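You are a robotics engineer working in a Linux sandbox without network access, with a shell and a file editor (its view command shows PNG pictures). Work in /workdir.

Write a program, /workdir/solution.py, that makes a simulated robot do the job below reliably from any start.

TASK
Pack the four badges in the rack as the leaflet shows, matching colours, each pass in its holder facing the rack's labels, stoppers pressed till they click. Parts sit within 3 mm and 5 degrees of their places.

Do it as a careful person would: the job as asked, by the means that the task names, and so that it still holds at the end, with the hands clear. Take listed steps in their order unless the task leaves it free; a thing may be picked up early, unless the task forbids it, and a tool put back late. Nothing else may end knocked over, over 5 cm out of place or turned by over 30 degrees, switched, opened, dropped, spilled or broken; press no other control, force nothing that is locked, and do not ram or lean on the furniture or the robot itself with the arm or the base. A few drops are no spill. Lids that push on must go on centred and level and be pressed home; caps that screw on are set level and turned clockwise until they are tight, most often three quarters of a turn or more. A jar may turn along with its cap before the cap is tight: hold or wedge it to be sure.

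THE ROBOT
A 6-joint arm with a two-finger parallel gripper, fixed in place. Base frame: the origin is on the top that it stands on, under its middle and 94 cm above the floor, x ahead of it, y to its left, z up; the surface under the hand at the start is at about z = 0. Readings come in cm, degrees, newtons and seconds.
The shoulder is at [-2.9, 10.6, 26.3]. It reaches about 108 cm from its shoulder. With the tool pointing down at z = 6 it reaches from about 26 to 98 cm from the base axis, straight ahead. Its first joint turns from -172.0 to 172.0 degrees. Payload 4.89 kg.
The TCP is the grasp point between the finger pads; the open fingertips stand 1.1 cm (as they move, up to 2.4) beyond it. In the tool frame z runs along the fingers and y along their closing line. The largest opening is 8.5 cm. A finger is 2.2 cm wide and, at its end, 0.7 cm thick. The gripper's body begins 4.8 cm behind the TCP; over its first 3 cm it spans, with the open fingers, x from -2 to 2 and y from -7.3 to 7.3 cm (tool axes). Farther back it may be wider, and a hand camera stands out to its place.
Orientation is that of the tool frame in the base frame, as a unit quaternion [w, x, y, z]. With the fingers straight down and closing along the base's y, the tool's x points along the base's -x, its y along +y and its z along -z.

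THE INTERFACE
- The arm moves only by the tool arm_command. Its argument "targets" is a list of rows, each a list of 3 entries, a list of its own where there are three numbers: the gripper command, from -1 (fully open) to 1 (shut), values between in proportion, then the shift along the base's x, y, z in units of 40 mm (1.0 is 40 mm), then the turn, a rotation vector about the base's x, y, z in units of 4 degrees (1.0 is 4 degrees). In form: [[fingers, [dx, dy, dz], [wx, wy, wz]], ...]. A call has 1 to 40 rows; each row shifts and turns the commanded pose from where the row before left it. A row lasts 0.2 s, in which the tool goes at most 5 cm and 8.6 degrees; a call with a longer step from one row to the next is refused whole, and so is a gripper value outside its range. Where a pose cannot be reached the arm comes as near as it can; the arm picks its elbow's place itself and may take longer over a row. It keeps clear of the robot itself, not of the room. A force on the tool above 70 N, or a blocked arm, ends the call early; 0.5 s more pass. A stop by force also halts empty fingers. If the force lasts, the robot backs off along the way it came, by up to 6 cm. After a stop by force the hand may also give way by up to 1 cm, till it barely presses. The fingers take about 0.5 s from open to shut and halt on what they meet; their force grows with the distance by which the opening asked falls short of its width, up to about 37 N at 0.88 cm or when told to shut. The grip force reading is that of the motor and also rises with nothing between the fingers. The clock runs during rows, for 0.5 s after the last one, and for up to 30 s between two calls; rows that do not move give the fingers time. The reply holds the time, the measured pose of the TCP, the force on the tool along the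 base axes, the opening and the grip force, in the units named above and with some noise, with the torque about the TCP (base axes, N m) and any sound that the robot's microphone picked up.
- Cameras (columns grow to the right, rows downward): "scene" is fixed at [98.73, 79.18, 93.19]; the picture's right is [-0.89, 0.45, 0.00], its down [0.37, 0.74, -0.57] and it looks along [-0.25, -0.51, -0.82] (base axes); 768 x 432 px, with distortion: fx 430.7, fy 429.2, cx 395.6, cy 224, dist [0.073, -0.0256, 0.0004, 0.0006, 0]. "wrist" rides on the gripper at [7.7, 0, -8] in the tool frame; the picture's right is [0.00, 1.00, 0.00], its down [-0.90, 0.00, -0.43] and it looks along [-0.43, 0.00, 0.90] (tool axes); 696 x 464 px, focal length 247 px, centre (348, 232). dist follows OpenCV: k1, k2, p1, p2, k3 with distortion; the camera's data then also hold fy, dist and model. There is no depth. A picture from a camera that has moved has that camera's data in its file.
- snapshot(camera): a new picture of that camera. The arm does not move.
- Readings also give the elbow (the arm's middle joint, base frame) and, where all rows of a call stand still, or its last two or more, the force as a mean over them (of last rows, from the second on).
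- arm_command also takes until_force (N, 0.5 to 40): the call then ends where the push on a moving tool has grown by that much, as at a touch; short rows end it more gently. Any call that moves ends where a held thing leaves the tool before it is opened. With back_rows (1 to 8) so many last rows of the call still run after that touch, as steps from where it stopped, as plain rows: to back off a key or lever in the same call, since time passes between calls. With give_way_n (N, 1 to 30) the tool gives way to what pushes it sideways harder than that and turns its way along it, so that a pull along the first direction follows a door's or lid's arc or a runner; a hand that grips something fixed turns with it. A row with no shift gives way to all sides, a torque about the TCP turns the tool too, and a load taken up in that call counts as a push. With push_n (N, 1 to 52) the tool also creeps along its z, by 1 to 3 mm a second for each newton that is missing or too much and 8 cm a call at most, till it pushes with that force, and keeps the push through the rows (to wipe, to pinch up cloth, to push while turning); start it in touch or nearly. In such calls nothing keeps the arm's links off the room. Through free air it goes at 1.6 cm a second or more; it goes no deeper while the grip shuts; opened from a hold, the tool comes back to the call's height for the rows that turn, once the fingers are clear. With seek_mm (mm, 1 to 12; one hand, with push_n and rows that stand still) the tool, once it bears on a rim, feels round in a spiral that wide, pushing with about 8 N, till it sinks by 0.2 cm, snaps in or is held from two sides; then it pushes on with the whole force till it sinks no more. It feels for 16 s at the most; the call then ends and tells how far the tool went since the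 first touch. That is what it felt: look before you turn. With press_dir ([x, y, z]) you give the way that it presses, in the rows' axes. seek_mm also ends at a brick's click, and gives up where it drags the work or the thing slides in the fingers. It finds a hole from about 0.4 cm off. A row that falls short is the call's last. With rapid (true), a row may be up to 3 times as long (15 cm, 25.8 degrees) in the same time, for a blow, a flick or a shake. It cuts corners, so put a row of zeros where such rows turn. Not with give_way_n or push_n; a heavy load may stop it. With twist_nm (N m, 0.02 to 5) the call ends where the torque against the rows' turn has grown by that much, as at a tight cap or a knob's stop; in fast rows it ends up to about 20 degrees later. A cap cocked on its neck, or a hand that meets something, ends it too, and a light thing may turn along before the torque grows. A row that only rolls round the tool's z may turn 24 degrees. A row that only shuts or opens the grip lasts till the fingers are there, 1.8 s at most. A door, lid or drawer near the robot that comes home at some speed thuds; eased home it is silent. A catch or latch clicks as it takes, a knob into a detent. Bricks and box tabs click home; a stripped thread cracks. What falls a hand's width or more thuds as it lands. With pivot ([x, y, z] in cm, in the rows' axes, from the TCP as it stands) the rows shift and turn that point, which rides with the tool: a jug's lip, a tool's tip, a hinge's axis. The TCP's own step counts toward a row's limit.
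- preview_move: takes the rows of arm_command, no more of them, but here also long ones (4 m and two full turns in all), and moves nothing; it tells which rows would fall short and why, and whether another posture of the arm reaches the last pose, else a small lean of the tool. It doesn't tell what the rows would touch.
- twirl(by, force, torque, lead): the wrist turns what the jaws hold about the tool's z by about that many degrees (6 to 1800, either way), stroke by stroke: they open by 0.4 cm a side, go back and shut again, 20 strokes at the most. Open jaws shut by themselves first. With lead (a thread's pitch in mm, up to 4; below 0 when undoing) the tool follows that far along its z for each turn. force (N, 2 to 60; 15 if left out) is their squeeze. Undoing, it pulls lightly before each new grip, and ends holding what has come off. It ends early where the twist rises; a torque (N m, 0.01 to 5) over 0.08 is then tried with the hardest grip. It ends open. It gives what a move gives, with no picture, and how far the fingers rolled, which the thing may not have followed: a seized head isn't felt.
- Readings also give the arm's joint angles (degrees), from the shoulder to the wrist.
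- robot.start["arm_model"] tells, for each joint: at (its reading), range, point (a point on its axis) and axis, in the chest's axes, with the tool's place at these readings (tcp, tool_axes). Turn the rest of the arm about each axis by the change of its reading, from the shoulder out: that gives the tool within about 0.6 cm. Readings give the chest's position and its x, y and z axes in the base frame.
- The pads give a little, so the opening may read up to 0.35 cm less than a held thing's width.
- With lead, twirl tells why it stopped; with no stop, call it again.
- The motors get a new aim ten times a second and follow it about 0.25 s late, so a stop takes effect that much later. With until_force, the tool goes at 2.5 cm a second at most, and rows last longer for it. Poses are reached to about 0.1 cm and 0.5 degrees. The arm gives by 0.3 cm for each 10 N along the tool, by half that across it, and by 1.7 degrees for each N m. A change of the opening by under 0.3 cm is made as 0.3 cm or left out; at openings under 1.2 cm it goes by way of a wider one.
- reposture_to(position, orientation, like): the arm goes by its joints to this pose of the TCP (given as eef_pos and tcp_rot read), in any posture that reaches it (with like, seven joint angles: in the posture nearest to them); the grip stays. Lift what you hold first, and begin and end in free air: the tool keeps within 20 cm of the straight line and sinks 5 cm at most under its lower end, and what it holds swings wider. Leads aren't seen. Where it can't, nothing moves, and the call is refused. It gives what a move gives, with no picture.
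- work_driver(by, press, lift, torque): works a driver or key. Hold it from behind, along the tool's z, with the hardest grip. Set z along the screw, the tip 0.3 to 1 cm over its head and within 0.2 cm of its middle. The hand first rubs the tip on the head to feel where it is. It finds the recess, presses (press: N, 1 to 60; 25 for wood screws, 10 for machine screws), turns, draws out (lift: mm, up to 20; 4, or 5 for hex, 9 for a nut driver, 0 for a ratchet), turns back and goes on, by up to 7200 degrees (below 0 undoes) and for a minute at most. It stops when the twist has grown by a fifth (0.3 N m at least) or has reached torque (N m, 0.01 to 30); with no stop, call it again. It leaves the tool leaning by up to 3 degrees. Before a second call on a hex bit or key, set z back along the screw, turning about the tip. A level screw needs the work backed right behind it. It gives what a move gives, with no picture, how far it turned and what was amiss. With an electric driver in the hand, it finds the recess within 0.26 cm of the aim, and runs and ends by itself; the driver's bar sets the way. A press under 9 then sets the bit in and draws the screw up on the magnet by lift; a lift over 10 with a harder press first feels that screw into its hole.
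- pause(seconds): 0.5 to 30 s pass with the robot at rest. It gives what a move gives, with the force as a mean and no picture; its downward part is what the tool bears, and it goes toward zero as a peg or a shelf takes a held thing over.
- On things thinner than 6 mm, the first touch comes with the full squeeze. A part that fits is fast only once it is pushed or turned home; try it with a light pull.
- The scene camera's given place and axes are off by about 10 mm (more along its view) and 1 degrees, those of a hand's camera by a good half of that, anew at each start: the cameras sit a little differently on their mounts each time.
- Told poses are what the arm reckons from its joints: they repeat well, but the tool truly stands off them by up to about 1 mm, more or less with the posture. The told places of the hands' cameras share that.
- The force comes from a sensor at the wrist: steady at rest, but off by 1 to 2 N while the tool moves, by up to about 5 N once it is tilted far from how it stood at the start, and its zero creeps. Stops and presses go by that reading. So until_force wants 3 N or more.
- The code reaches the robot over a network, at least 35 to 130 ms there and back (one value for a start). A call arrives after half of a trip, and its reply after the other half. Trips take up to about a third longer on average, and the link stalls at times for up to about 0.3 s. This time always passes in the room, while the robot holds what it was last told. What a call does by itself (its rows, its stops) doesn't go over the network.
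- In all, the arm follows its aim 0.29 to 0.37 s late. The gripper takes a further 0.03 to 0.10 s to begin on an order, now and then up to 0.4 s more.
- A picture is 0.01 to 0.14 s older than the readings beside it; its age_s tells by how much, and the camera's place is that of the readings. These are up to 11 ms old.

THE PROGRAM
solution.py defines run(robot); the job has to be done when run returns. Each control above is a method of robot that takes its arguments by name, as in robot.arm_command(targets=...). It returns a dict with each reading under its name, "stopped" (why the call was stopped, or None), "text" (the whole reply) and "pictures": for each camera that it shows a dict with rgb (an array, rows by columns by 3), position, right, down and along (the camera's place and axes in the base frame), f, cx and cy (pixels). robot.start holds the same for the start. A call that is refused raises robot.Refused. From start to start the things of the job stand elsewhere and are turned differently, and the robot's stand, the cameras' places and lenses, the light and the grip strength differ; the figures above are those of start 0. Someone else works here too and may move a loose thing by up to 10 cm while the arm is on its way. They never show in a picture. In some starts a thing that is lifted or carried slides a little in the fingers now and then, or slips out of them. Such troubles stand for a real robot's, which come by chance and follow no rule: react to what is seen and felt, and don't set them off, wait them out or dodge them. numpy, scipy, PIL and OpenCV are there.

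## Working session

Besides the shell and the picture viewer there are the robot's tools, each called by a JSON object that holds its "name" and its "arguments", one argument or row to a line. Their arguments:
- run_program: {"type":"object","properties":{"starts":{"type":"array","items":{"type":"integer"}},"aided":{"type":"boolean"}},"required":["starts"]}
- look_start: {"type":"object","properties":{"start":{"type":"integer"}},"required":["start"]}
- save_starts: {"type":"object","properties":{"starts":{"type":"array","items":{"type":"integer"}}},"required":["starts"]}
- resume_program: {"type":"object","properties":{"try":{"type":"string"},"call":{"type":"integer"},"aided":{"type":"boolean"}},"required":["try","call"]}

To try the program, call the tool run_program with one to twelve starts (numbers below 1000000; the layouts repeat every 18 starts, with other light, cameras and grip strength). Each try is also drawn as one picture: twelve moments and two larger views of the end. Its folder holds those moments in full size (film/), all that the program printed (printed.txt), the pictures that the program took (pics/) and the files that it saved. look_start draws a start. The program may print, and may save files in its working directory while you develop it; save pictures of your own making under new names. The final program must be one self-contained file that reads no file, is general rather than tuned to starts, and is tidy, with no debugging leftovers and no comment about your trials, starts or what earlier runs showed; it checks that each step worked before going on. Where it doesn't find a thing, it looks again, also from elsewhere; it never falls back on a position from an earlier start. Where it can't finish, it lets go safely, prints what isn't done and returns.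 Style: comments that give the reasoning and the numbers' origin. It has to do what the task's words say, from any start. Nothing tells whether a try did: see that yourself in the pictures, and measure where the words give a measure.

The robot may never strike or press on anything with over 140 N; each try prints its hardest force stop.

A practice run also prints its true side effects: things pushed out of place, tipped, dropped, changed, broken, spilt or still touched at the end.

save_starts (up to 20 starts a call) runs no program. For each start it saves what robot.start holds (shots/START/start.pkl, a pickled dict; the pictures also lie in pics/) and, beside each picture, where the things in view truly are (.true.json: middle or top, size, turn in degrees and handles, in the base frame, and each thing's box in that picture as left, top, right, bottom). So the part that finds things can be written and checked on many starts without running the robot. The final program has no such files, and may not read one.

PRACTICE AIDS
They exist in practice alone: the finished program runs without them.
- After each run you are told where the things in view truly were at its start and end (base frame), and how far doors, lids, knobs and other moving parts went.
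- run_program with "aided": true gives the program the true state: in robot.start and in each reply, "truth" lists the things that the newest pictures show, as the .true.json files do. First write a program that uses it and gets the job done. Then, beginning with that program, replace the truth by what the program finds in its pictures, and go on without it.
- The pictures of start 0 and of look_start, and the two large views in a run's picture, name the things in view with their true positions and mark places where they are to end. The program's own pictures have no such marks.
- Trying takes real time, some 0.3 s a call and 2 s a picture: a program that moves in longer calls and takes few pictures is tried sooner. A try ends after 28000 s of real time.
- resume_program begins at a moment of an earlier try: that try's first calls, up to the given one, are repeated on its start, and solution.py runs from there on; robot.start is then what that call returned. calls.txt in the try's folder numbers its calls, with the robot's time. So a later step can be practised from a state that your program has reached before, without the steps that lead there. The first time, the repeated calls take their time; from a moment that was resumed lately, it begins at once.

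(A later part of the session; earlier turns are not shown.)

View /workdir/v/a.png

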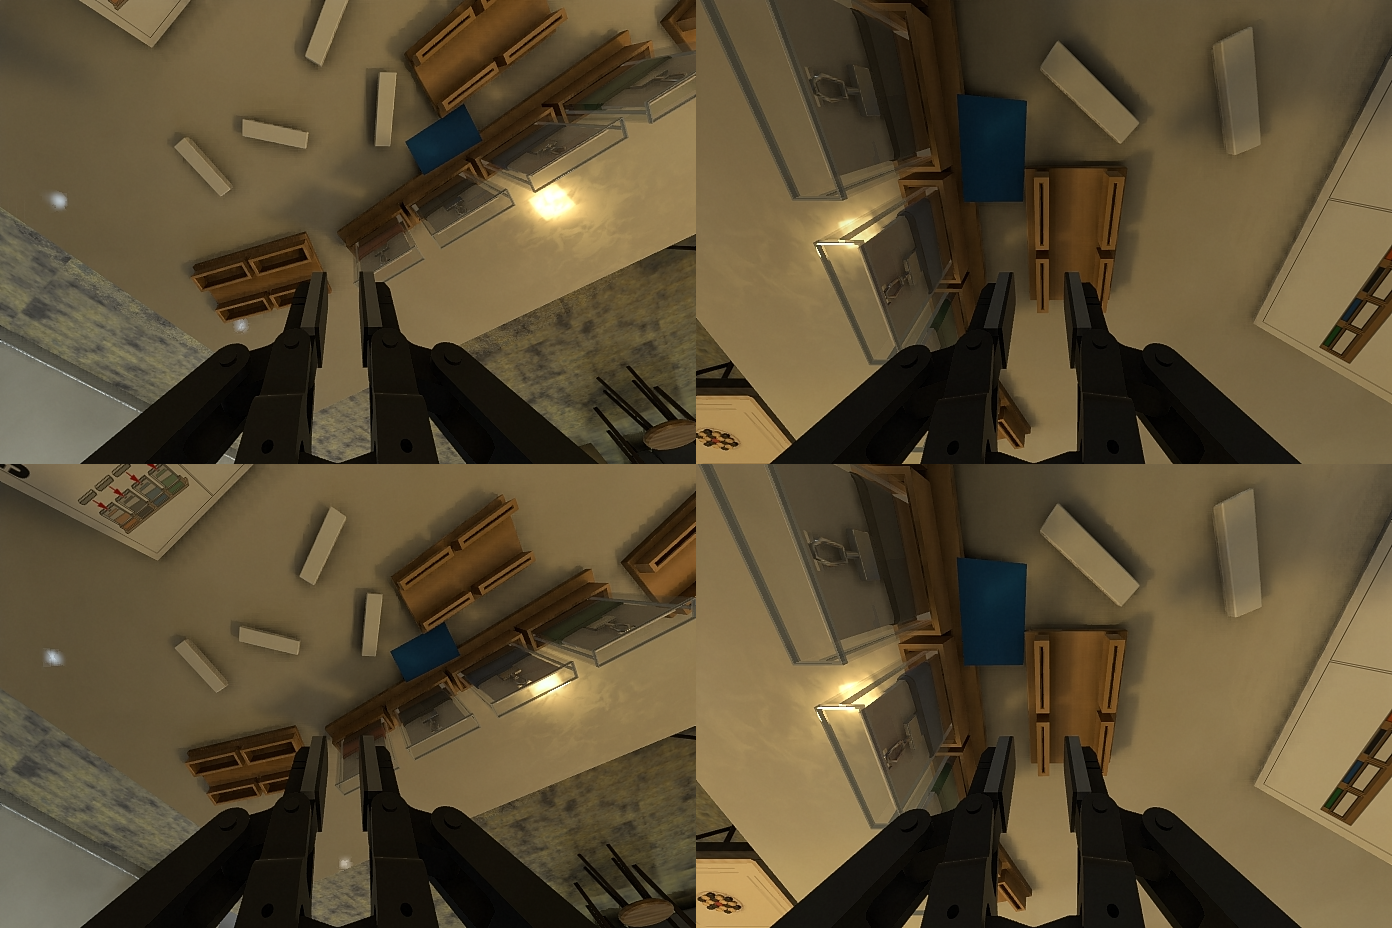

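```bash
cd /workdir; cat src/f_kit.py
```

```text
# ------------------------------------------------------------------------- finding the kit

# log(red / green), log(blue / green) and log lightness against the table, as the wrist camera shows them.
COLOURS = {"orange": (0.55, -0.8, -0.95), "black": (0.12, -0.15, -1.35),
           "blue": (-0.25, 0.35, -0.95), "green": (-0.25, -0.4, -1.0)}
# For each coloured kind: the patch that shows its colour, lines that cross a mark on one face only,
# and the spread along them that parts the marked face from the plain one (below 0: the back is marked).
# A pass's front goes from white to its band (over 0.2 against under 0.07); a holder's back has a clip
# (over 0.11 against under 0.06).
MARKS = {PASS: (patch(2.0, 0.1, 7.0, 7.9), patch(1.8, 0.1, 4.7, 7.7).swapaxes(0, 1), 0.14),
         BUNDLE: (patch(2.8, 0.6, 3.2, 4.8), patch(1.4, 0.2, 6.6, 8.6), -0.08)}


def hue(tints):
    """One colour from several views of a patch, in the terms of COLOURS."""
    red, green, blue = np.average([colour for _, colour in tints], 0, [weight for weight, _ in tints])
    return np.array([red - green, blue - green, (red + green + blue) / 3])


def name_colours(hues, names):
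    """Gives each hue another of the names; None unless one way of doing so is clearly the best."""
    ways = sorted((np.sum(np.subtract(hues, [COLOURS[name] for name in way]) ** 2), way)
                  for way in itertools.permutations(names))
    # Swapping even the two closest of the four colours adds over 0.5.
    return ways[0][1] if len(ways) == 1 or ways[1][0] - ways[0][0] > 0.3 else None


def part_tints(views, kind, pose, hiders):
    """The tints of a part's coloured patch, on both of its faces."""
    return [t for side in (0, 180) for t in tint(views, pose @ turn(z=side), MARKS[kind][0], (0, 1, 0), hiders)]


def facing(views, kind, pose, hiders):
    """Above 0 if a part's front is where the pose has it, below if its back is; a close look counts about 1."""
    _, lines, limit = MARKS[kind]
    return sum(weight * front * np.sign(limit) * np.clip(2 * np.log(spread / abs(limit)), -1, 1) for front in (1, -1)
               for weight, spread in pattern(views, pose @ turn(z=90 - 90 * front), lines, hiders))


def likeness(views, kind, colour, pose, hiders):
    """How much the colours at a pose look like those of the part, 0 to 1."""
    if kind in MARKS:
        tints = part_tints(views, kind, pose, hiders)
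        # Turned up to the lamp, a colour looks up to twice as strong.
        errors = [min(np.sum((hue([t]) - np.multiply(COLOURS[colour], (k, k, 1))) ** 2) for k in (1, 1.5, 2))
                  for t in tints]
        return np.exp(-np.array(errors)).sum() / max(len(tints), 2)
    if kind is STOPPER:                 # white, whichever side is up
        tints = tint(views, pose, filled([block(0, 0, 3.5, 0.2, 1, 1)], 0.4), pose[2, :3], hiders)
        return 1 if tints and np.abs(hue(tints)[:2]).max() < 0.2 else 0.3
    # A sleeve's floor is bluer than its open mouth, by 0.1 or more.
    ends = [[t for side in (UP, -UP) for t in tint(views, pose, filled([block(0, 0, 3, 0.4, z, z)], 0.4), side, hiders)]
            for z in (0.1, 11.5)]
    return 0.8 if not all(ends) or (hue(ends[0]) - hue(ends[1])) @ (-1, 1, 0) < 0 else 1


class Stray:
    """A part that has fallen; its pose is None as long as it has not been found."""

    def __init__(self, kind, colour):
        self.kind, self.colour, self.pose = kind, colour, None
        self.spot = None                # where it was lost or last seen
        self.fresh = False              # whether it has just been seen, so that its pose can be trusted
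        self.searches = 0               # how often it was sought again, with nothing else left to do


class Stand:
    """A stand, and the parts still in it as {slot: (colour, turn of the part's front)}."""

    def __init__(self, kind, pose):
        self.kind, self.pose = kind, pose
        self.parts = {slot: (None, 0) for slot in kind.slots}
        self.studied = False
        self.home = None                # where it stood before it was pulled nearer

    def part(self, slot):
        return self.pose @ shift(*slot, 1.0) @ turn(z=self.parts[slot][1])


class Kit:
    """What is known of the things on the table, and the looks that find it out."""

    def __init__(self, arm):
        self.arm, self.rack, self.leaflet = arm, None, None
        self.stands, self.stoppers, self.strays = {}, [], []
        self.explored = False
        self.labels = []                # each pocket's colour
        self.packed = [0] * 4           # how many of the four steps are done at each pocket

    def things(self, *without, sight=False):
        """All known things but the named ones, as (pose, blocks) that bar the arm or else the sight."""
        # The arm keeps off the rack and the stands as wholes, unless a fallen part may lie between their walls.
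        things, fine = {}, sight or self.strays
        if self.rack is not None:
            things["rack"] = self.rack, RACK.blocks if fine else [RACK.blocks[0], block(0, 0, 20.5, 1.75, 0, 4)]
            things.update({k: (self.rack, [self.badge(k)]) for k in range(4) if self.packed[k]})
        if self.leaflet is not None:
            things["board"] = self.leaflet @ LEAFLET_LEAN, [block(0, -0.25, 21.8, 0.25, 0, 29.9)]
            things["prop"] = self.leaflet, [block(0, -10, 15, 10, 0, 1), block(0, -13, 11, 6, 0, 9)]
        for kind, stand in self.stands.items():
            things[kind] = stand.pose, kind.stand.blocks if fine else [block(0, 0, *kind.base, 0, kind.top)]
            half_x, half_y, height = kind.size
            leaning = [block(0, 0, half_x, half_y + 0.4, 0, height)]
            for slot in stand.parts:
                things[kind, slot] = stand.part(slot), kind.opaque if sight else leaning
        for k, pose in enumerate(self.stoppers):
            things[STOPPER, k] = pose, [STOPPER.body]
        for stray in self.strays:
            if stray.pose is not None:
                things[stray] = stray.pose, stray.kind.opaque if sight else [stray.kind.body]
        return [thing for name, thing in things.items() if name not in without]

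    def room(self, *without):
        return Room(self.things(*without))

    def hiders(self, *without):
        return self.things(*without, sight=True)

    def stand_hiders(self, stand):
        """What would hide a stand at a pose: the other things, and the parts that move with it."""
        kind = stand.kind
        others = self.hiders(kind, *((kind, slot) for slot in stand.parts))
        return lambda pose: others + [(pose @ shift(*slot, 1.0), kind.opaque) for slot in stand.parts]

    def rack_hiders(self, held):
        others = self.hiders("rack", *range(4)) + held
        return lambda pose: others + [(pose, [self.badge(k) for k in range(4) if self.packed[k]])]

    def badge(self, k):
        return block(POCKET_X[k], 0, *SLEEVE.size[:2], 0, RIM + 1.2 * (self.packed[k] > 3))

    def on_table(self, points):
        """Whether the points lie among the things, or up to 6 cm beyond them: the table's edges are not known."""
        corners = [apply(pose, corners_of(*b)) for pose, blocks in self.things("board") for b in blocks]
        hull = cv2.convexHull(np.vstack(corners + [np.zeros((1, 3))])[:, :2].astype(np.float32))
        return all(cv2.pointPolygonTest(hull, p[:2].tolist(), True) > -6 for p in points)

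    def free_places(self, near, half_x, half_y, *without):
        """Places on the table, the nearest first, with a patch of this size and 2 cm more clear round them."""
        room, patch_points = self.room(*without), filled([block(0, 0, half_x, half_y, 3, 3)], 2)
        spots = [apply(self.rack, (x, y, 0)) for x in range(-40, 41, 4) for y in range(-40, 21, 4)]
        for spot in sorted(spots, key=lambda spot: np.linalg.norm(spot - near[:3, 3])):
            for yaw in range(0, 360, 45):
                place = flat(*spot[:2], yaw_of(near) + yaw)
                around = apply(place, patch_points)
                if room.distance(around).min() > 2.9 and self.on_table(around):
                    yield place

    def handy_places(self, stray, half_x, half_y):
        """Free places for a stray, beginning in its direction at the middle of the arm's reach."""
        spot = SHOULDER[:2] + 65 * unit(stray.pose[:2, 3] - SHOULDER[:2])
        return self.free_places(flat(*spot, 0), half_x, half_y, stray)

    def look_at(self, point, azimuth, slant, distance=28, span=(0, 0, 0)):
        """A view of the point from about this side and slant, as a list; empty if the arm can't get it.

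        It also takes in the places that lie span to either side of the point.
        """
        arm, room = self.arm, self.room()
        outward = np.degrees(np.arctan2(point[1], point[0] - SHOULDER[0]))
        leans = sorted(itertools.product((0, -20, 20, -40, -60), (0, -25, 25)), key=np.linalg.norm)
        for aside, extra in itertools.product((0, -20, 20, -40, 40), (0, 8)):
            eye = point + apply(turn(z=azimuth + aside) @ turn(y=slant), UP * (distance + extra))
            for ahead, across in leans:
                tools = [turn(z=outward) @ turn(across, ahead) @ turn(z=yaw) @ DOWN for yaw in range(0, 360, 20)]
                for tool in sorted(tools, key=lambda tool: gap(tool, arm.pose)[1]):
                    tool[:3, 3] = eye - apply(tool, arm.mount.true[:3, 3])
                    x, y, z = apply(inv(tool @ arm.mount.true), point + np.outer((0, -1, 1), span)).T
                    # The point has to show above the fingers, with room round it.
                    if (abs(x[0]) < 0.7 * z[0] and -0.5 * z[0] < y[0] < -0.22 * z[0] and tool[2, 3] > 15
                            and (abs(x) < 1.3 * z).all() and (abs(y + 0.35 * z) < 0.4 * z).all()
                            and room.admits([tool], 8.5, 2) and arm.route(tool, room)):
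                        arm.travel(tool, room)
                        return [arm.look()]
        return []

    def look_over(self, pose):
        """A view from nearly straight above, leaning to the robot's side."""
        return self.look_at(pose[:3, 3], np.degrees(np.arctan2(-pose[1, 3], -pose[0, 3])), 10, 34)

    def sweep(self, radius, height, azimuths):
        """Views along an arc high over the table, with the pictures' long side pointing outward."""
        arm, room, views = self.arm, self.room(), []
        for azimuth in sorted(azimuths, reverse=bool(azimuth_of(arm.pose) > np.mean(azimuths))):
            tool = flat(*SHOULDER[:2], azimuth) @ shift(radius, 0, height) @ turn(z=-90) @ DOWN
            if room.admits([tool], 8.5, 2) and room.swings([arm.joints[0], inverse(tool)[0]], 1):
                arm.travel(tool, room)
                views.append(arm.look())
        return views

    def survey(self):
        """Views all over the table, from lower down than the first ones."""
        return self.sweep(64, 47, range(-80, 101, 20))     # farther round, the robot's mast is in the way

    def roll_views(self, point, height):
        """Four views from one place over the point.  Only the last joint turns, so that the arm's
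        own error, which changes with its posture, is the same in all of them."""
        room, joints = self.room(), None
        outward = np.degrees(np.arctan2(point[1], point[0] - SHOULDER[0]))
        rolls = np.array([-135, -45, 45, 135]) * (1 if self.arm.joints[5] < 0 else -1)
        for level in range(height, 45, 3):
            joints = perch(flat(*point[:2], outward) @ DOWN, level)
            tools = [forward([*joints[:5], roll])[0] for roll in rolls] if joints is not None else []
            if tools and all(room.admits([tool], 8.5, 2) for tool in tools):
                return [self.arm.travel(tool, room) or self.arm.look() for tool in tools]
        return []

    def explore(self):
        """Finds the rack, calibrates the camera on it, and finds everything else."""
        arm = self.arm
        if self.rack is None:           # with nothing known, the hand goes straight up, above the 27 cm of the leaflet
            arm.rise(max(45 - arm.pose[2, 3], 0), step=4)
        self.stands, self.stoppers = {}, []
        _TAG[0] = 'survey'  #DBG
        views = []
        # The shoulder could swing into the leaflet, too, so the arm goes no farther right than the rack.
        for azimuth in range(90, -91, -30):
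            views += self.sweep(52, 58, [azimuth])
            score, rack = rough_rack(views)
            if score > 0.8 and azimuth < azimuth_of(rack) + 15:
                break
        if score < 0.55:
            views += self.survey()
            score, rack = rough_rack(views)
        if score < 0.55:
            raise Trouble("the rack was not found")
        _TAG[0] = 'high'  #DBG
        high = self.roll_views(rack[:3, 3], 32)
        views += high
        fit = calibrate(views, rack, 4)
        self.rack = fit.pose
        log('high calibration', xyy(self.rack), fit.support, arm.mount.true[:3, 3])  #DBG
        if fit.support < SURE:
            raise Trouble("the views of the rack do not agree")
        self.find_leaflet(views)
        _TAG[0] = 'survey'  #DBG
        views += self.sweep(52, 58, [azimuth - 30, azimuth - 60])
        if not self.read_labels(views):
            for side, x in itertools.product((-90, 90), (-10, 10)):
                views += self.look_at(apply(self.rack, (x, 0, 0)), yaw_of(self.rack) + side, 20, 40)
            if not self.read_labels(views):
                raise Trouble("the rack's labels could not be read")
        for kind in (SLEEVE, BUNDLE, PASS):
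            if not self.find_stand(kind, views, self.rack, 60):
                views += self.survey()
                if not self.find_stand(kind, views, self.rack, 90):
                    raise Trouble(f"the stand of the {kind.name}s was not found")
        # The inserts need the camera right to 0.05 cm at close range, so it is calibrated again there.
        _TAG[0] = 'low'  #DBG
        ends = sorted((apply(self.rack, (x, 0, 0)) for x in (-7, 7)), key=np.linalg.norm)
        low = self.roll_views(ends[0], 17)
        fit = fit_mount(low + high, self.rack, self.hiders("rack"))
        log('low calibration', xyy(fit.pose), fit.support, arm.mount.true[:3, 3])  #DBG
        if fit.support < 0.65:          # a true fit has over 0.8, a trapped one about 0.5
            raise Trouble("the camera could not be calibrated")
        self.rack = fit.pose
        views += low
        self.leaflet = fit_leaflet(views, self.leaflet).pose
        self.spot_stoppers(views, self.rack, 65)
        self.explored = True
        for pose in self.stoppers: tcheck('stopper', 'stopper', pose, 1.7)  #DBG

    def read_labels(self, views):
        """Turns the rack's frame so that y points to the labels; returns whether their colours were clear."""
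        hiders, sides = self.hiders(), []
        for rack in (self.rack, self.rack @ turn(z=180)):
            tints = [tint(views, rack @ shift(x), filled([block(0, 2.55, 3.6, 0.3, 1.25, 1.25)], 0.3), UP, hiders)
                     + tint(views, rack @ shift(x), patch(3.6, 1.8, 1.9, 3.4), (0, 1, 0), hiders) for x in POCKET_X]
            seen = [hue(t) for t in tints if t]
            sides.append((np.std(seen, 0).sum() if len(seen) > 1 else 0, rack, seen))
        spread, self.rack, seen = max(sides, key=lambda side: side[0])
        log('labels', [round(float(s[0]), 2) for s in sides], np.array(seen))  #DBG
        # Plain wood spreads by 0.15, the labels by about 1.
        self.labels = name_colours(seen, COLOURS) if spread > 0.4 and len(seen) == 4 else None
        return bool(self.labels)

    def find_leaflet(self, views):
        """The leaflet faces the rack from one side, and is found only so that the arm keeps off it."""
        yaws = yaw_of(self.rack) + np.arange(-27, 28, 1.5)
        beside = [(apply(self.rack, (0, -32 * side, 0)), 22, yaws + 90 - 90 * side) for side in (1, -1)]
        for regions in (beside, [(self.rack[:3, 3], 70, np.arange(0, 360, 2))]):
            fits = [fit_leaflet(views, pose)
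                    for region in regions for _, pose in search(views, LEAFLET, *region, 5, cell=0.5)]
            # Up to a fifth of the points lie on some edge by chance.
            best = max(fits, key=lambda fit: (fit.support - 0.2) * sum(len(match.points) for match in fit.matches))
            log('leaflet', xyy(best.pose), [round(float(f.support), 2) for f in fits])  #DBG
            if best.support > FOUND:
                self.leaflet = best.pose
                return
        raise Trouble("the leaflet, which the arm has to keep off, was not found")

    def find_stand(self, kind, views, near, radius):
        """Puts a stand at its likeliest place where no other wooden thing is; returns whether there was one."""
        others = Room([(self.rack, [block(0, 0, 21.2, 3.2, 0, 4)])] + [
            (s.pose, [block(0, 0, *k.base, 0, 4)]) for k, s in self.stands.items() if k is not kind])
        for score, pose in search(views, kind.stand, near[:2, 3], radius, range(0, 180, 4), 60, 0.5, wooden=True):
            if score > 0.3 and others.distance(apply(pose, kind.stand.points) * (1, 1, 0) + 2 * UP).min() > -1:
                log('stand', kind.name, xyy(pose), score)  #DBG
                stand = self.stands.setdefault(kind, Stand(kind, pose))
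                stand.pose = pose if (inv(stand.pose) @ pose)[0, 0] > 0 else pose @ turn(z=180)
                return True
        return False

    def study(self, kind):
        """Looks at a stand from both sides for its exact place and its parts' colours and fronts.

        Returns how far it stands from where it was thought to be.
        """
        stand = self.stands[kind]
        _TAG[0] = 'study ' + kind.name  #DBG
        before, views = stand.pose, []
        # 30 degrees sees well over the nearer row.  One view alone can't tell the slots' edges apart.
        for sides, slant, distance in (((-90, 90), 30, 28), ((-90, 90), 12, 34), ((-130, -50, 50, 130), 38, 34)):
            for side in sides:
                views += self.look_at(apply(stand.pose, (0, 0, 5)), yaw_of(stand.pose) + side, slant, distance,
                                      span=9 * stand.pose[:3, 0])
            if len(views) < 2:
                continue
            fit = relocate(views, kind.stand, stand.pose, self.stand_hiders(stand))
            if fit.support < SURE and self.find_stand(kind, views, before, 20):
                fit = locate(views, kind.stand, stand.pose, *NEAR, self.stand_hiders(stand))
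            stand.pose = fit.pose if fit.support > FOUND else before
            log('studied', kind.name, xyy(fit.pose), fit.support, len(views))  #DBG
            unread = kind in MARKS and any(colour is None for colour, _ in stand.parts.values())
            if fit.support > SURE and (not unread or self.read_parts(stand, views)):
                break
        else:
            raise Trouble(f"the {kind.name}s in their stand could not be made out")
        if stand.home is not None and gap(before, stand.pose)[0] > 2:
            stand.home = stand.pose @ inv(before) @ stand.home  # someone else has moved it
        stand.studied = True
        for slot in stand.parts: tcheck(str(stand.parts[slot]), kind.name, stand.part(slot), kind.size[2])  #DBG
        return gap(before, stand.pose)[0]

    def study_rack(self):
        """Looks at the whole rack from two places.  Returns how far it stands from where it was thought to be.

        The hand holds a part and does not turn for this, since a part that hangs askew may swivel in the fingers.
        """
        def shown(tool):
            x, y, z = apply(inv(tool @ arm.mount.true) @ self.rack, RACK.points).T
            return np.mean((abs(x) < 1.2 * z) & (-0.85 * z < y) & (y < 0.45 * z))   # the rest is the gripper's

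        _TAG[0] = 'study rack'  #DBG
        arm, room, views = self.arm, self.room(), []
        axes = shift(*-arm.aim[:3, 3]) @ arm.aim
        for y in (-12, 12, -26, 26, 0):     # the far side may be out of reach
            tools = [shift(*apply(self.rack, (x, y, z))) @ axes for x in range(-40, 41, 4) for z in (30, 36)]
            for tool in sorted(tools, key=lambda tool: gap(tool, arm.pose)[0] / 200 - shown(tool)):
                if len(views) < 2 and shown(tool) > 0.4 and room.admits([tool], 8.5, 2) and arm.route(tool, room):
                    arm.travel(tool, room)
                    views.append(arm.look())
                    break
        before, hiders = self.rack, self.rack_hiders([])
        seen = confirm(views, LABELLED_RACK, before, hiders)
        if seen is None:
            fit = relocate(views, LABELLED_RACK, before, hiders)
            if fit.support < FOUND:
                raise Trouble("the rack was not found again")
            seen = fit.pose
        log('! studied rack', xyy(inv(before) @ seen), len(views))  #DBG
        self.rack = seen
        return gap(before, seen)[0]

    def read_parts(self, stand, views):
        """Finds each part's colour and front.  Returns whether the views showed them well enough."""
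        parts = [(views, stand.kind, stand.pose @ shift(*slot, 1.0), self.hiders((stand.kind, slot)))
                 for slot in stand.parts]
        tints, votes = [part_tints(*part) for part in parts], [facing(*part) for part in parts]
        # A part whose own faces tell little is taken to face as the others in its stand do.
        log('votes', np.array(votes, float))  #DBG
        votes = np.array(votes) + 0.25 * sum(votes)
        wanted = [c for c, done in zip(self.labels, self.packed) if done == STEPS.index(stand.kind)]
        colours = all(tints) and name_colours([hue(t) for t in tints], wanted)
        log('hues', np.array([hue(t) for t in tints if t]), colours, 'votes', votes)  #DBG
        if not colours or np.abs(votes).min() < 0.4:
            return False
        for slot, colour, vote in zip(list(stand.parts), colours, votes):
            stand.parts[slot] = colour, 0 if vote > 0 else 180
        return True

    def spot_stoppers(self, views, near, radius):
        """Adds the stoppers within the radius that are not known yet; returns the places that want a closer look."""
        hiders, taken = self.hiders(), self.room()
        top = filled([block(0, 0, 3.6, 0.6, 1.7, 1.7)], 0.6)
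        found, doubtful = [], []
        for score, pose in search(views, STOPPER_HEAD, near[:2, 3], radius, range(0, 180, 5), 30, 0.35, hiders=hiders):
            fit = Fit(views, STOPPER_HEAD, pose, hiders=hiders)
            tints = tint(views, fit.pose, top, UP, hiders)
            if fit.support > 0.4: log('  stopper?', xyy(fit.pose), score, fit.support, hue(tints) if tints else None)  #DBG
            if tints and np.abs(hue(tints)[:2]).max() < 0.2 and taken.distance(apply(fit.pose, top)).min() > 0:
                # A stopper's top is white.  It is darker than the table only in a shadow, and then has to fit
                # all the better: true ones reach 1.25 to 1.9 by this measure, other edges up to 1.2.
                merit = score + fit.support + min(hue(tints)[2], 0)
                found.append((merit, fit.support > SURE and merit > 1.22, fit.pose))
        for merit, sure, pose in sorted(found, key=lambda f: -f[0]):
            if self.room().distance(apply(pose, top)).min() > 0:
                if sure and len(self.stoppers) < sum(done < 4 for done in self.packed):
                    self.stoppers.append(pose)
                elif merit > 0.8:
                    doubtful.append(pose)
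        return doubtful

    def refind_stopper(self, near, radius):
        """Looks for a stopper that has been moved; if none lies there as it should, it may have tipped over."""
        known = len(self.stoppers)
        self.spot_stoppers(self.look_over(near), near, radius)
        if len(self.stoppers) == known:
            self.strays.append(Stray(STOPPER, None))
            self.track_down(self.strays[-1], near[:3, 3])

    def seek_stoppers(self):
        """Looks for a missing stopper: from high up again, then more closely all round the rack."""
        _TAG[0] = 'seek'  #DBG
        doubtful = self.spot_stoppers(self.survey(), self.rack, 75)
        for spot in doubtful[:4] + [self.rack @ shift(x, y) for y in (-20, 10) for x in (0, 30, -30, 55, -55)]:
            if not self.stoppers:
                self.spot_stoppers(self.look_over(spot), spot, 24)
        if not self.stoppers:
            raise Trouble("a stopper was not found")

    def look_round(self, point, count, slant, distance):
        return [view for azimuth in range(slant, slant + 360, 360 // count)
                for view in self.look_at(point, azimuth, slant, distance)]

    def back_in_stand(self, stray, views):
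        """Whether a stray stands straight in a slot of its stand; if so it counts as the stand's again."""
        kind, stand, hiders = stray.kind, self.stands[stray.kind], self.hiders(stray)
        for slot in set(kind.slots) - set(stand.parts):
            pose = stand.pose @ shift(*slot, 1.0)
            support = Fit(views, FALLEN[kind], pose, (0.02, 0.02, 0.02, 0.3, 0.05, 0.05), hiders=hiders).support
            vote = facing(views, kind, pose, hiders) if kind in MARKS else 1
            log('  in slot?', slot, round(support, 2), vote, likeness(views, kind, stray.colour, pose, hiders))  #DBG
            if support > FOUND and abs(vote) > 0.2 and likeness(views, kind, stray.colour, pose, hiders) > 0.4:
                stand.parts[slot] = stray.colour, 0 if vote > 0 else 180
                self.strays.remove(stray)
                return True
        return False

    def track_down(self, stray, spot):
        """Looks for a stray round a spot, and then round its likeliest place until closer looks bear that out."""
        def credit(pose):
            as_expected = expected is not None and gap(pose, expected)[0] < 1.5
            return likeness(views, kind, stray.colour, pose, hiders) * (1.5 if as_expected else 1)

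        def best(guesses, centre, radius):
            guesses = guesses + guess_fallen(views, kind, things, centre, radius)
            if kind is SLEEVE:          # upright on the table, it is too faint to show single edges
                guesses += [pose for _, pose in search(views, FALLEN[kind], centre, radius, range(0, 180, 5), 20, 0.35)
                            if Room(things).distance(apply(pose, FALLEN[kind].points + UP)).min() > 0][:5]
            merit, pose = fit_fallen(views, kind, guesses, Room(things), hiders, credit)  #DBG
            if pose is not None: log('! tracked', len(views), round(merit, 2), apply(pose, (0, 0, kind.size[2] / 2)), 'z', pose[:3, 2], 'y', pose[:3, 1]); tcheck('tracked', kind.name, pose, kind.size[2])  #DBG
            return merit, pose  #DBG
            return fit_fallen(views, kind, guesses, Room(things), hiders, credit)

        kind, expected, things, hiders = stray.kind, stray.pose, self.things(stray), self.hiders(stray)
        stray.spot, stray.pose, stray.fresh = np.r_[spot[:2], 3], None, False
        _TAG[0] = 'track ' + kind.name  #DBG
        views = self.look_round(stray.spot, 6, 22, 36)
        if kind in self.stands and self.back_in_stand(stray, views):
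            return
        # True fits score 0.25 to 0.75, and false ones up to 0.38.
        leaning = [] if expected is None else [expected @ turn(x=a) for a in range(-27, 28, 9)]
        merit, pose = best(leaning, stray.spot, 28)
        if merit < 0.38:
            views += self.survey()
            merit, pose = best([] if pose is None else [pose], stray.spot, 50)
        for slant in (30, 14, 38):
            if merit < 0.15:
                break
            stray.pose, before = pose, apply(pose, (0, 0, kind.size[2] / 2))
            views = views[-7:] + self.look_round(before, 4, slant, 26)
            merit, pose = best([pose, pose @ upended(kind)], before, 12)
            middle = apply(pose, (0, 0, kind.size[2] / 2))
            vote = facing(views, kind, pose, hiders) if kind in MARKS else 1
            if merit > 0.2 and np.linalg.norm(middle - before) < 1 and abs(vote) > 0.4:
                pose = resting_stopper(views, pose, hiders) if kind is STOPPER else pose
                log('! tracked 0 0 [0,0,0] z', pose[:3, 2]); tcheck('tracked', kind.name, pose, kind.size[2])  #DBG
                foot = lowest(kind, pose)       # whatever reaches down to the table rests on it
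                stray.pose = raised(pose, -foot * (foot < 0.4)) @ turn(z=0 if vote > 0 else 180)
                stray.spot, stray.fresh = middle, True
                return
        stray.pose = None
```

```bash
cd /workdir; cat src/d_reach.py src/e_arm.py; cat dev/g1.py
```

```text
# ------------------------------------------------------------------------------- reaching

# The arm's build, read off robot.start["arm_model"]: where its first two axes cross, its
# links' lengths and the ranges of its six joints, each less a few degrees.  Turned farther
# right than the first range allows, the arm would be caught behind the robot's own mast.
SHOULDER = np.array([6.0, 0.0, 26.3])
UPPER_ARM, FOREARM, WRIST_SIDE, WRIST_OUT, HAND = 42.5, 39.2, 13.4, 10.0, 24.2
JOINT_RANGES = np.array([(-118, 168), (-93, 110), (8, 162), (-64, 271), (15, 165), (-174, 174)])


def reach_of(pose):
    return np.linalg.norm(pose[:3, 3] - SHOULDER)


def azimuth_of(pose):
    return np.degrees(np.arctan2(pose[1, 3], pose[0, 3] - SHOULDER[0]))


def in_range(joints, spare=0):
    return ((joints - spare > JOINT_RANGES[:, 0]) & (joints + spare < JOINT_RANGES[:, 1])).all()


def cross(a, b):
    return np.array([a[1] * b[2] - a[2] * b[1], a[2] * b[0] - a[0] * b[2], a[0] * b[1] - a[1] * b[0]])


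def forward(joints):
    """The tool's pose at these joint angles, and the links as (from, to, radius)."""
    base, shoulder, elbow, pitch, swing, roll = np.radians(joints)
    out = np.array([np.cos(base), np.sin(base), 0])
    side = cross(UP, out)
    bend = SHOULDER + UPPER_ARM * (out * np.sin(shoulder) + UP * np.cos(shoulder))
    wrist = bend + FOREARM * (out * np.sin(shoulder + elbow) + UP * np.cos(shoulder + elbow))
    link = out * np.cos(shoulder + elbow - pitch) - UP * np.sin(shoulder + elbow - pitch)
    z = side * np.cos(swing) + cross(side, link) * np.sin(swing)
    x = -link * np.cos(roll) + cross(link, z) * np.sin(roll)
    knuckle = wrist + WRIST_SIDE * side + WRIST_OUT * link
    tool = shift(*knuckle + HAND * z)
    tool[:3, :3] = np.c_[x, cross(z, x), z]
    # The radii are those at which the arm reports a touch; at the upper arm's end that is wider than it looks.
    return tool, [(SHOULDER + 13.8 * side, bend + 13.8 * side, 4.5), (bend + 9 * side, bend + 15 * side, 8.5),
                  (bend + 2 * side, bend + 9 * side, 5.8), (bend, wrist, 3.9),
                  (wrist - 1.3 * side, wrist + WRIST_SIDE * side, 4.0),
                  (knuckle - 12 * link, knuckle, 4.0), (knuckle - 2 * z, knuckle + 13.5 * z, 4.0)]


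def inverse(tool):
    """The joint angles for a tool pose, elbow up as at the start; None if it is out of reach."""
    x, z = tool[:3, 0], tool[:3, 2]
    knuckle = tool[:3, 3] - HAND * z - SHOULDER
    radius = np.hypot(*knuckle[:2])
    if radius < WRIST_SIDE + 3:
        return None
    base = np.arctan2(knuckle[1], knuckle[0]) - np.arcsin(WRIST_SIDE / radius)
    out = np.array([np.cos(base), np.sin(base), 0])
    side = cross(UP, out)
    link = cross(z, side) / max(np.linalg.norm(cross(z, side)), 1e-9)
    a, b = (knuckle - WRIST_OUT * link) @ out, (knuckle - WRIST_OUT * link)[2]
    elbow = np.arccos(np.clip((a * a + b * b - UPPER_ARM ** 2 - FOREARM ** 2) / (2 * UPPER_ARM * FOREARM), -1, 1))
    shoulder = np.arctan2(a, b) - np.arctan2(FOREARM * np.sin(elbow), UPPER_ARM + FOREARM * np.cos(elbow))
    joints = np.degrees([base, shoulder, elbow, shoulder + elbow - np.arctan2(-link[2], link @ out),
                         np.arccos(z @ side), np.arctan2(x @ cross(link, z), -x @ link)])
    return joints if in_range(joints) else None


@functools.lru_cache(maxsize=None)
def hand_balls(opening):
    """The gripper and its camera as balls (x, y, z, radius) in the tool frame."""
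    points = filled(hand_blocks(opening), 2.2)
    radius = np.where(points[:, 2] > -2.5, 0.0, 0.4)    # nothing to spare at the fingertips
    return np.vstack([np.c_[points, radius], [8.5, 0, -9.5, 3.8], [5.0, 0, -11.0, 3.5]])


# The robot's own plate and the mast on it, measured in pictures, and the table.
FIXTURES = [(np.eye(4), [block(0, -4, 15.5, 19, 0, 10.3), block(-9, -16, 5, 5, 0, 120),
                         block(0, 0, 300, 300, -9, 0)])]


class Room:
    """What the arm has to keep clear of, as (pose, blocks)."""

    def __init__(self, things):
        things = [(inv(pose), b) for pose, blocks in [*FIXTURES, *things] for b in blocks]
        self.turns = np.array([back[:3, :3].T for back, _ in things])
        self.middles = np.array([np.mean(b, 0) - back[:3, 3] for back, b in things])[:, None]
        self.halves = np.array([np.subtract(b[1], b[0]) / 2 for _, b in things])[:, None]

    def distance(self, points):
        """How far each point is from the nearest thing; below 0 inside it."""
        outside = np.abs(points @ self.turns - self.middles) - self.halves
        return (np.linalg.norm(np.maximum(outside, 0), axis=2) + np.minimum(outside.max(2), 0)).min(0)

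    def clearance(self, joints, opening, load=()):
        """The least distance from the arm, and from the points of its load, to anything."""
        tool, links = forward(joints)
        hand = np.vstack([hand_balls(opening), np.c_[np.reshape(load, (-1, 3)), np.zeros(len(load))]])
        points, radii = [apply(tool, hand[:, :3])], [hand[:, 3]]
        column = np.linalg.norm(points[0] - points[0].clip([*SHOULDER[:2], 0], SHOULDER), axis=1) - 8
        for a, b, radius in links:
            points.append(np.linspace(a, b, 2 + int(np.linalg.norm(b - a) / 2.5)))
            radii.append(np.full(len(points[-1]), radius))
        # The robot halts where the palm's corners come within 6.5 cm of the wrist's axis.
        palm = apply(tool, [(x, y, -9) for x in (-2, 2) for y in (-7.1, 7.1)])
        wrist = np.linalg.norm(palm[:, None] - points[5], axis=2).min() - 6.5
        return min((self.distance(np.vstack(points)) - np.concatenate(radii)).min(), (column - radii[0]).min(), wrist)

    def swings(self, bases, spare=0.3):
        """Whether the shoulder's housing stays clear while the first joint turns through these angles.

        It sticks out 22 cm to the arm's left, at the height of the leaflet's top.
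        """
        angles = np.radians(np.linspace(min(bases), max(bases), 2 + int(np.ptp(bases) / 3)) + 90)
        return self.distance(SHOULDER + 15.8 * np.c_[np.cos(angles), np.sin(angles), 0 * angles]).min() > 6 + spare

    def admits(self, tools, opening, spare=0.3):
        """Whether the arm reaches all these tool poses, touching nothing, with travel left for corrections."""
        joints = [inverse(tool) for tool in tools]
        return (all(q is not None and in_range(q, np.array([4, 4, 9, 4, 10, 4])) for q in joints)
                and np.ptp(joints, axis=0)[5] < 150 and all(self.clearance(q, opening) > spare for q in joints)
                and self.swings([q[0] for q in joints]))


def grasps(hold, most):
    """Tool poses, in the thing's frame, for a grip on its top edge; the upright ones first.

    A grip on the faces leaves the hand free to lean in their plane, which adds up to 14 cm of reach.
    """
    for lean in sorted(range(-most, most + 1, 5), key=abs):
        corner = 1.1 * abs(np.sin(np.radians(lean)))    # a leaning fingertip's corner goes lower
        for flip in (0, 180):
            yield (shift(z=hold.top - hold.depth + corner) @ turn(y=lean) @ turn(z=flip) @ DOWN
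                   @ shift(z=-finger_tip(hold.width)))


def pokes(point, lean):
    """Tool poses that put the shut fingertips down on a point, with the hand leaning every way."""
    tips = corners_of(*block(0, 0, 1.1, 0.7, finger_tip(0), finger_tip(0)))
    for bearing, roll in itertools.product(range(0, 360 if lean else 1, 45), range(0, 360, 30)):
        tool = turn(z=bearing) @ turn(y=lean) @ turn(z=roll) @ DOWN
        corners = apply(tool, tips)
        yield shift(*point - corners[corners[:, 2] < corners[:, 2].min() + 0.05].mean(0)) @ tool


def grasps_by_ends():
    """(tool pose in a stopper's frame, hold) across its length, from all round; the deepest first.

    Held so, it rolls over as the hand leans, and the fingers need no room beside it.
    """
    hold = ACROSS[STOPPER]
    return [(rolled(angle) @ shift(z=0.85 - depth) @ turn(z=flip) @ DOWN @ shift(z=-finger_tip(hold.width)), hold)
            for depth in (0.5, 0.1, -0.3) for angle in range(0, 360, 10) for flip in (-90, 90)]


def grasps_fallen(kind):
    """(tool pose in the part's frame, hold) for a fallen part, the handiest first: on its faces from
    a side edge, or across its width from a face.  The hand leans from the part's top by 40 degrees or more."""
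    leans = sorted(range(40, 141, 10), key=lambda lean: abs(lean - 58))
    ways = [(kind.hold, 90, kind.size[0] - kind.hold.depth)]
    if kind in ACROSS:
        ways.append((ACROSS[kind], 0, ACROSS[kind].top - ACROSS[kind].depth))
    for (hold, bearing, tips), share, lean in itertools.product(ways, (0.74, 0.9, 0.42, 0.16), leans):
        corner = 1.1 * abs(np.cos(np.radians(lean)))
        for side, flip in itertools.product((0, 180), repeat=2):
            yield (turn(z=bearing + side) @ shift(0, tips + corner, share * kind.size[2]) @ turn(x=-lean)
                   @ turn(z=90 + flip) @ DOWN @ shift(z=-finger_tip(hold.width))), hold

# --------------------------------------------------------------------------------- moving

def perch(tool, height):
    """The joints for this tool pose raised to a height, and drawn in if that is out of reach."""
    inward = np.r_[SHOULDER[:2] - tool[:2, 3], 0]
    for share in (0, 0.03, 0.06, 0.1, 0.15, 0.2, 0.3, -0.2, -0.5):
        joints = inverse(shift(*inward * share) @ raised(tool, max(height - tool[2, 3], 0)))
        if joints is not None:
            return joints
    return None


def climb(tool, height):
    """Joint angles straight up from a tool pose to a height, so close that a glide bows out by under 0.1 cm."""
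    low = min(tool[2, 3], height)
    return [perch(tool, z) for z in np.linspace(height, low, 1 + int((height - low) / 7.9), endpoint=False)[::-1]]


def glide(start, goal):
    """Joint angles from start to goal, so close together that each step fits in one row."""
    probes = [forward(q)[0] for q in np.linspace(start, goal, 7)]
    rows = 6 * max(max(np.divide(gap(a, b), (4.0, 7.5))) for a, b in zip(probes, probes[1:]))
    return list(np.linspace(start, goal, 2 + int(rows))[1:])


class Arm:
    """The robot's moves and pictures, and its newest readings."""

    def __init__(self, robot):
        self.robot, self.reply, self.mount = robot, robot.start, Mount(robot.start)
        self.fingers, self.aim = -1.0, self.pose    # as commanded; each row counts from the aim
        self.held = 0.0                 # the width of what it holds
        self.load = ()                  # points all through that, in the tool frame
        self.blocked = False            # whether one of its links has met something

    @property
    def pose(self):
        w, x, y, z = self.reply["tcp_rot"]
        return pose_of(self.reply["eef_pos"], Rotation.from_quat([x, y, z, w]).as_matrix().T)

    @property
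    def joints(self):
        return np.delete(self.reply["joint angles"], 2)     # the third reading is a dummy

    @property
    def opening(self):
        return self.reply["width"]

    def follow(self, poses, rest=1, **options):
        """One row to each pose and some at rest.  Returns whether nothing stopped the arm."""
        rows = []
        for pose in poses:
            # The robot rounds each row to 0.01 cm; unless the aim does too, the errors add up.
            move, spin = (part.round(2) for part in step_between(self.aim, pose))
            rows.append([self.fingers, (move / 4).tolist(), (spin / 4).tolist()])
            self.aim = shift(*self.aim[:3, 3] + move) @ turn(*spin) @ shift(*-self.aim[:3, 3]) @ self.aim
        rows += [[self.fingers, [0, 0, 0], [0, 0, 0]]] * rest
        for first in range(0, len(rows), 40):
            try:
                self.reply = self.robot.arm_command(targets=rows[first:first + 40], **options)
            except self.robot.Refused as refusal:
                self.aim = self.pose
                raise Trouble(f"a move was refused: {refusal}") from refusal
            log('cmd', len(rows), options, self.reply); in_hand(self)  #DBG
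            if self.reply["stopped"] or "push_n" in options:    # then the robot has set the aim itself
                self.aim = self.pose
                self.blocked |= "blocked" in (self.reply["stopped"] or "")
            if self.held and (self.opening < self.held / 2 or "left the tool" in (self.reply["stopped"] or "")):
                self.held, self.load = 0.0, ()
                raise Lost("a part slipped out of the fingers")
            if self.reply["stopped"]:
                return False
        log('      lag', *step_between(self.aim, self.pose))  #DBG
        # Leaning, the arm gives by up to 0.07 cm for each newton that it pushes with.
        if gap(self.aim, self.pose)[0] > 1.5 + 0.07 * np.linalg.norm(self.reply["wrist_force"]):
            self.aim = self.pose
            raise Trouble("the arm fell short of its aim")
        # A third of what is left over is a steady offset between the aim and the arm; the rest is scatter.
        self.aim = between(self.aim, self.pose, 0.33)
        return True

    def straight(self, target, step=2.0, **options):
        start = self.aim
        rows = 1 + int(max(np.divide(gap(start, target), (step, 3 * step))))
        if self.follow([between(start, target, (k + 1) / rows) for k in range(rows)], **options):
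            return True
        if "on the row's line" in self.reply["stopped"]:    # a touch leaves the aim abreast of the tool
            way = step_between(start, target)[0]
            self.aim = between(start, target, step_between(start, self.pose)[0] @ way / (way @ way))
        return False

    def rise(self, height, step=2.0, **options):
        return self.straight(raised(self.aim, height), step, **options)

    def route(self, target, room, bow=(0, 0, 0)):
        """Joint angles to the target: the direct way if it is clear, else over the top of things.

        Halfway, the first three joints stand off that way by bow, while the hand keeps its lean.
        """
        opening, load = np.ceil(self.opening * 2) / 2, self.load
        start, goal = self.joints, inverse(target)
        if goal is None:
            return None
        # The lagging arm cuts corners, so the way keeps 2 cm clear unless its ends have less, or else 0.8 cm less.
        wanted = min(2.0, *(room.clearance(q, opening, load) - 0.2 for q in (start, goal)))
        for spare, height in itertools.product((wanted, np.clip(wanted - 0.8, 0.4, wanted)), (0, 22, 30, 38, 46, 56)):
            up, down = (climb(tool, height) if height else [] for tool in (self.pose, target))
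            stops = [start, *up, *down[::-1], goal]
            if any(bow) and all(q is not None for q in stops):
                middle = np.mean(stops[len(up):len(up) + 2], 0) + (*bow, bow[1] + bow[2], 0, 0)
                stops.insert(len(up) + 1, middle if in_range(middle) else None)
            if all(q is not None for q in stops):
                way = [q for a, b in zip(stops, stops[1:]) for q in glide(a, b)]
                halves = [(a + b) / 2 for a, b in zip([start, *way], way)]
                if all(room.clearance(q, opening, load) > spare for q in way + halves):
                    return way
        return None

    def travel(self, target, room):
        ways = (self.route(target, room, bow) for bow in itertools.product((0, 15, -15), repeat=3))
        way = next(filter(None, ways), None)
        if way is None:
            raise Trouble("no clear way for the arm")
        if not self.follow([forward(q)[0] for q in way[:-1]] + [target], rest=2):
            raise Trouble(f"stopped on the way: {self.reply['stopped']}")

    def grip(self, opening):
        self.fingers, self.held, self.load = float(np.clip(1 - opening / 4.25, -1, 1)), 0.0, ()
        self.follow([], rest=2)

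    def look(self):
        shot = self.robot.snapshot(camera="wrist")  #DBG
        return keep(View(shot["pictures"]["wrist"], self.opening, self.mount), shot)  #DBG
        return View(self.robot.snapshot(camera="wrist")["pictures"]["wrist"], self.opening, self.mount)
from fl import *
def episodes(run):
    """(dir, views, truth of the stray, state) for each track_down"""
    out=[]
    for d in sorted(glob.glob(f'/workdir/runs/{run}*')):
        d=d.split('/')[-1]; cur=None
        for l in open(f'/workdir/runs/{d}/log.txt'):
            if l.startswith('look'):
                w=l.split()
                if w[2]=='track':
                    if cur is None or cur['new']: cur=dict(d=d,kind=w[3],v=[],fits=[],new=False); out.append(cur)
                    cur['v'].append(int(w[1]))
                else: cur=None
            elif l.startswith('! tracked') and cur:
                w=l.split(); n=int(w[2]); vec=[np.array(ast.literal_eval(x)) for x in re.findall(r'\[.*?\]',l)]
                if cur['fits'] and n<=cur['fits'][-1][0]:
                    old=cur; cur=dict(d=d,kind=old['kind'],v=old['v'][-n:],fits=[],new=False); old['v']=old['v'][:-n]; out.append(cur)
                cur['fits'].append((n,float(w[3]),*vec))
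    return out
def load(d,idx):
    s=int(d.split('start')[1]); m=Mount(start(s%18)); V=[lv(f'/workdir/runs/{d}/v{i:03d}.pkl',m) for i in idx]; m.true=V[-1].saved; m.margin=5; return V
def fitpose(e,k=-1):
    n,mer,c,z,y=e['fits'][k]; K={K.name:K for K in STEPS}[e['kind']]; return pose_of(c,[np.cross(y,z),y,z])@shift(z=-K.size[2]/2)
if __name__=='__main__':
    E=episodes('035')
    for i,e in enumerate(E): print(i,e['d'],e['v'][:1],len(e['v']),[(f[0],f[1]) for f in e['fits']])
```

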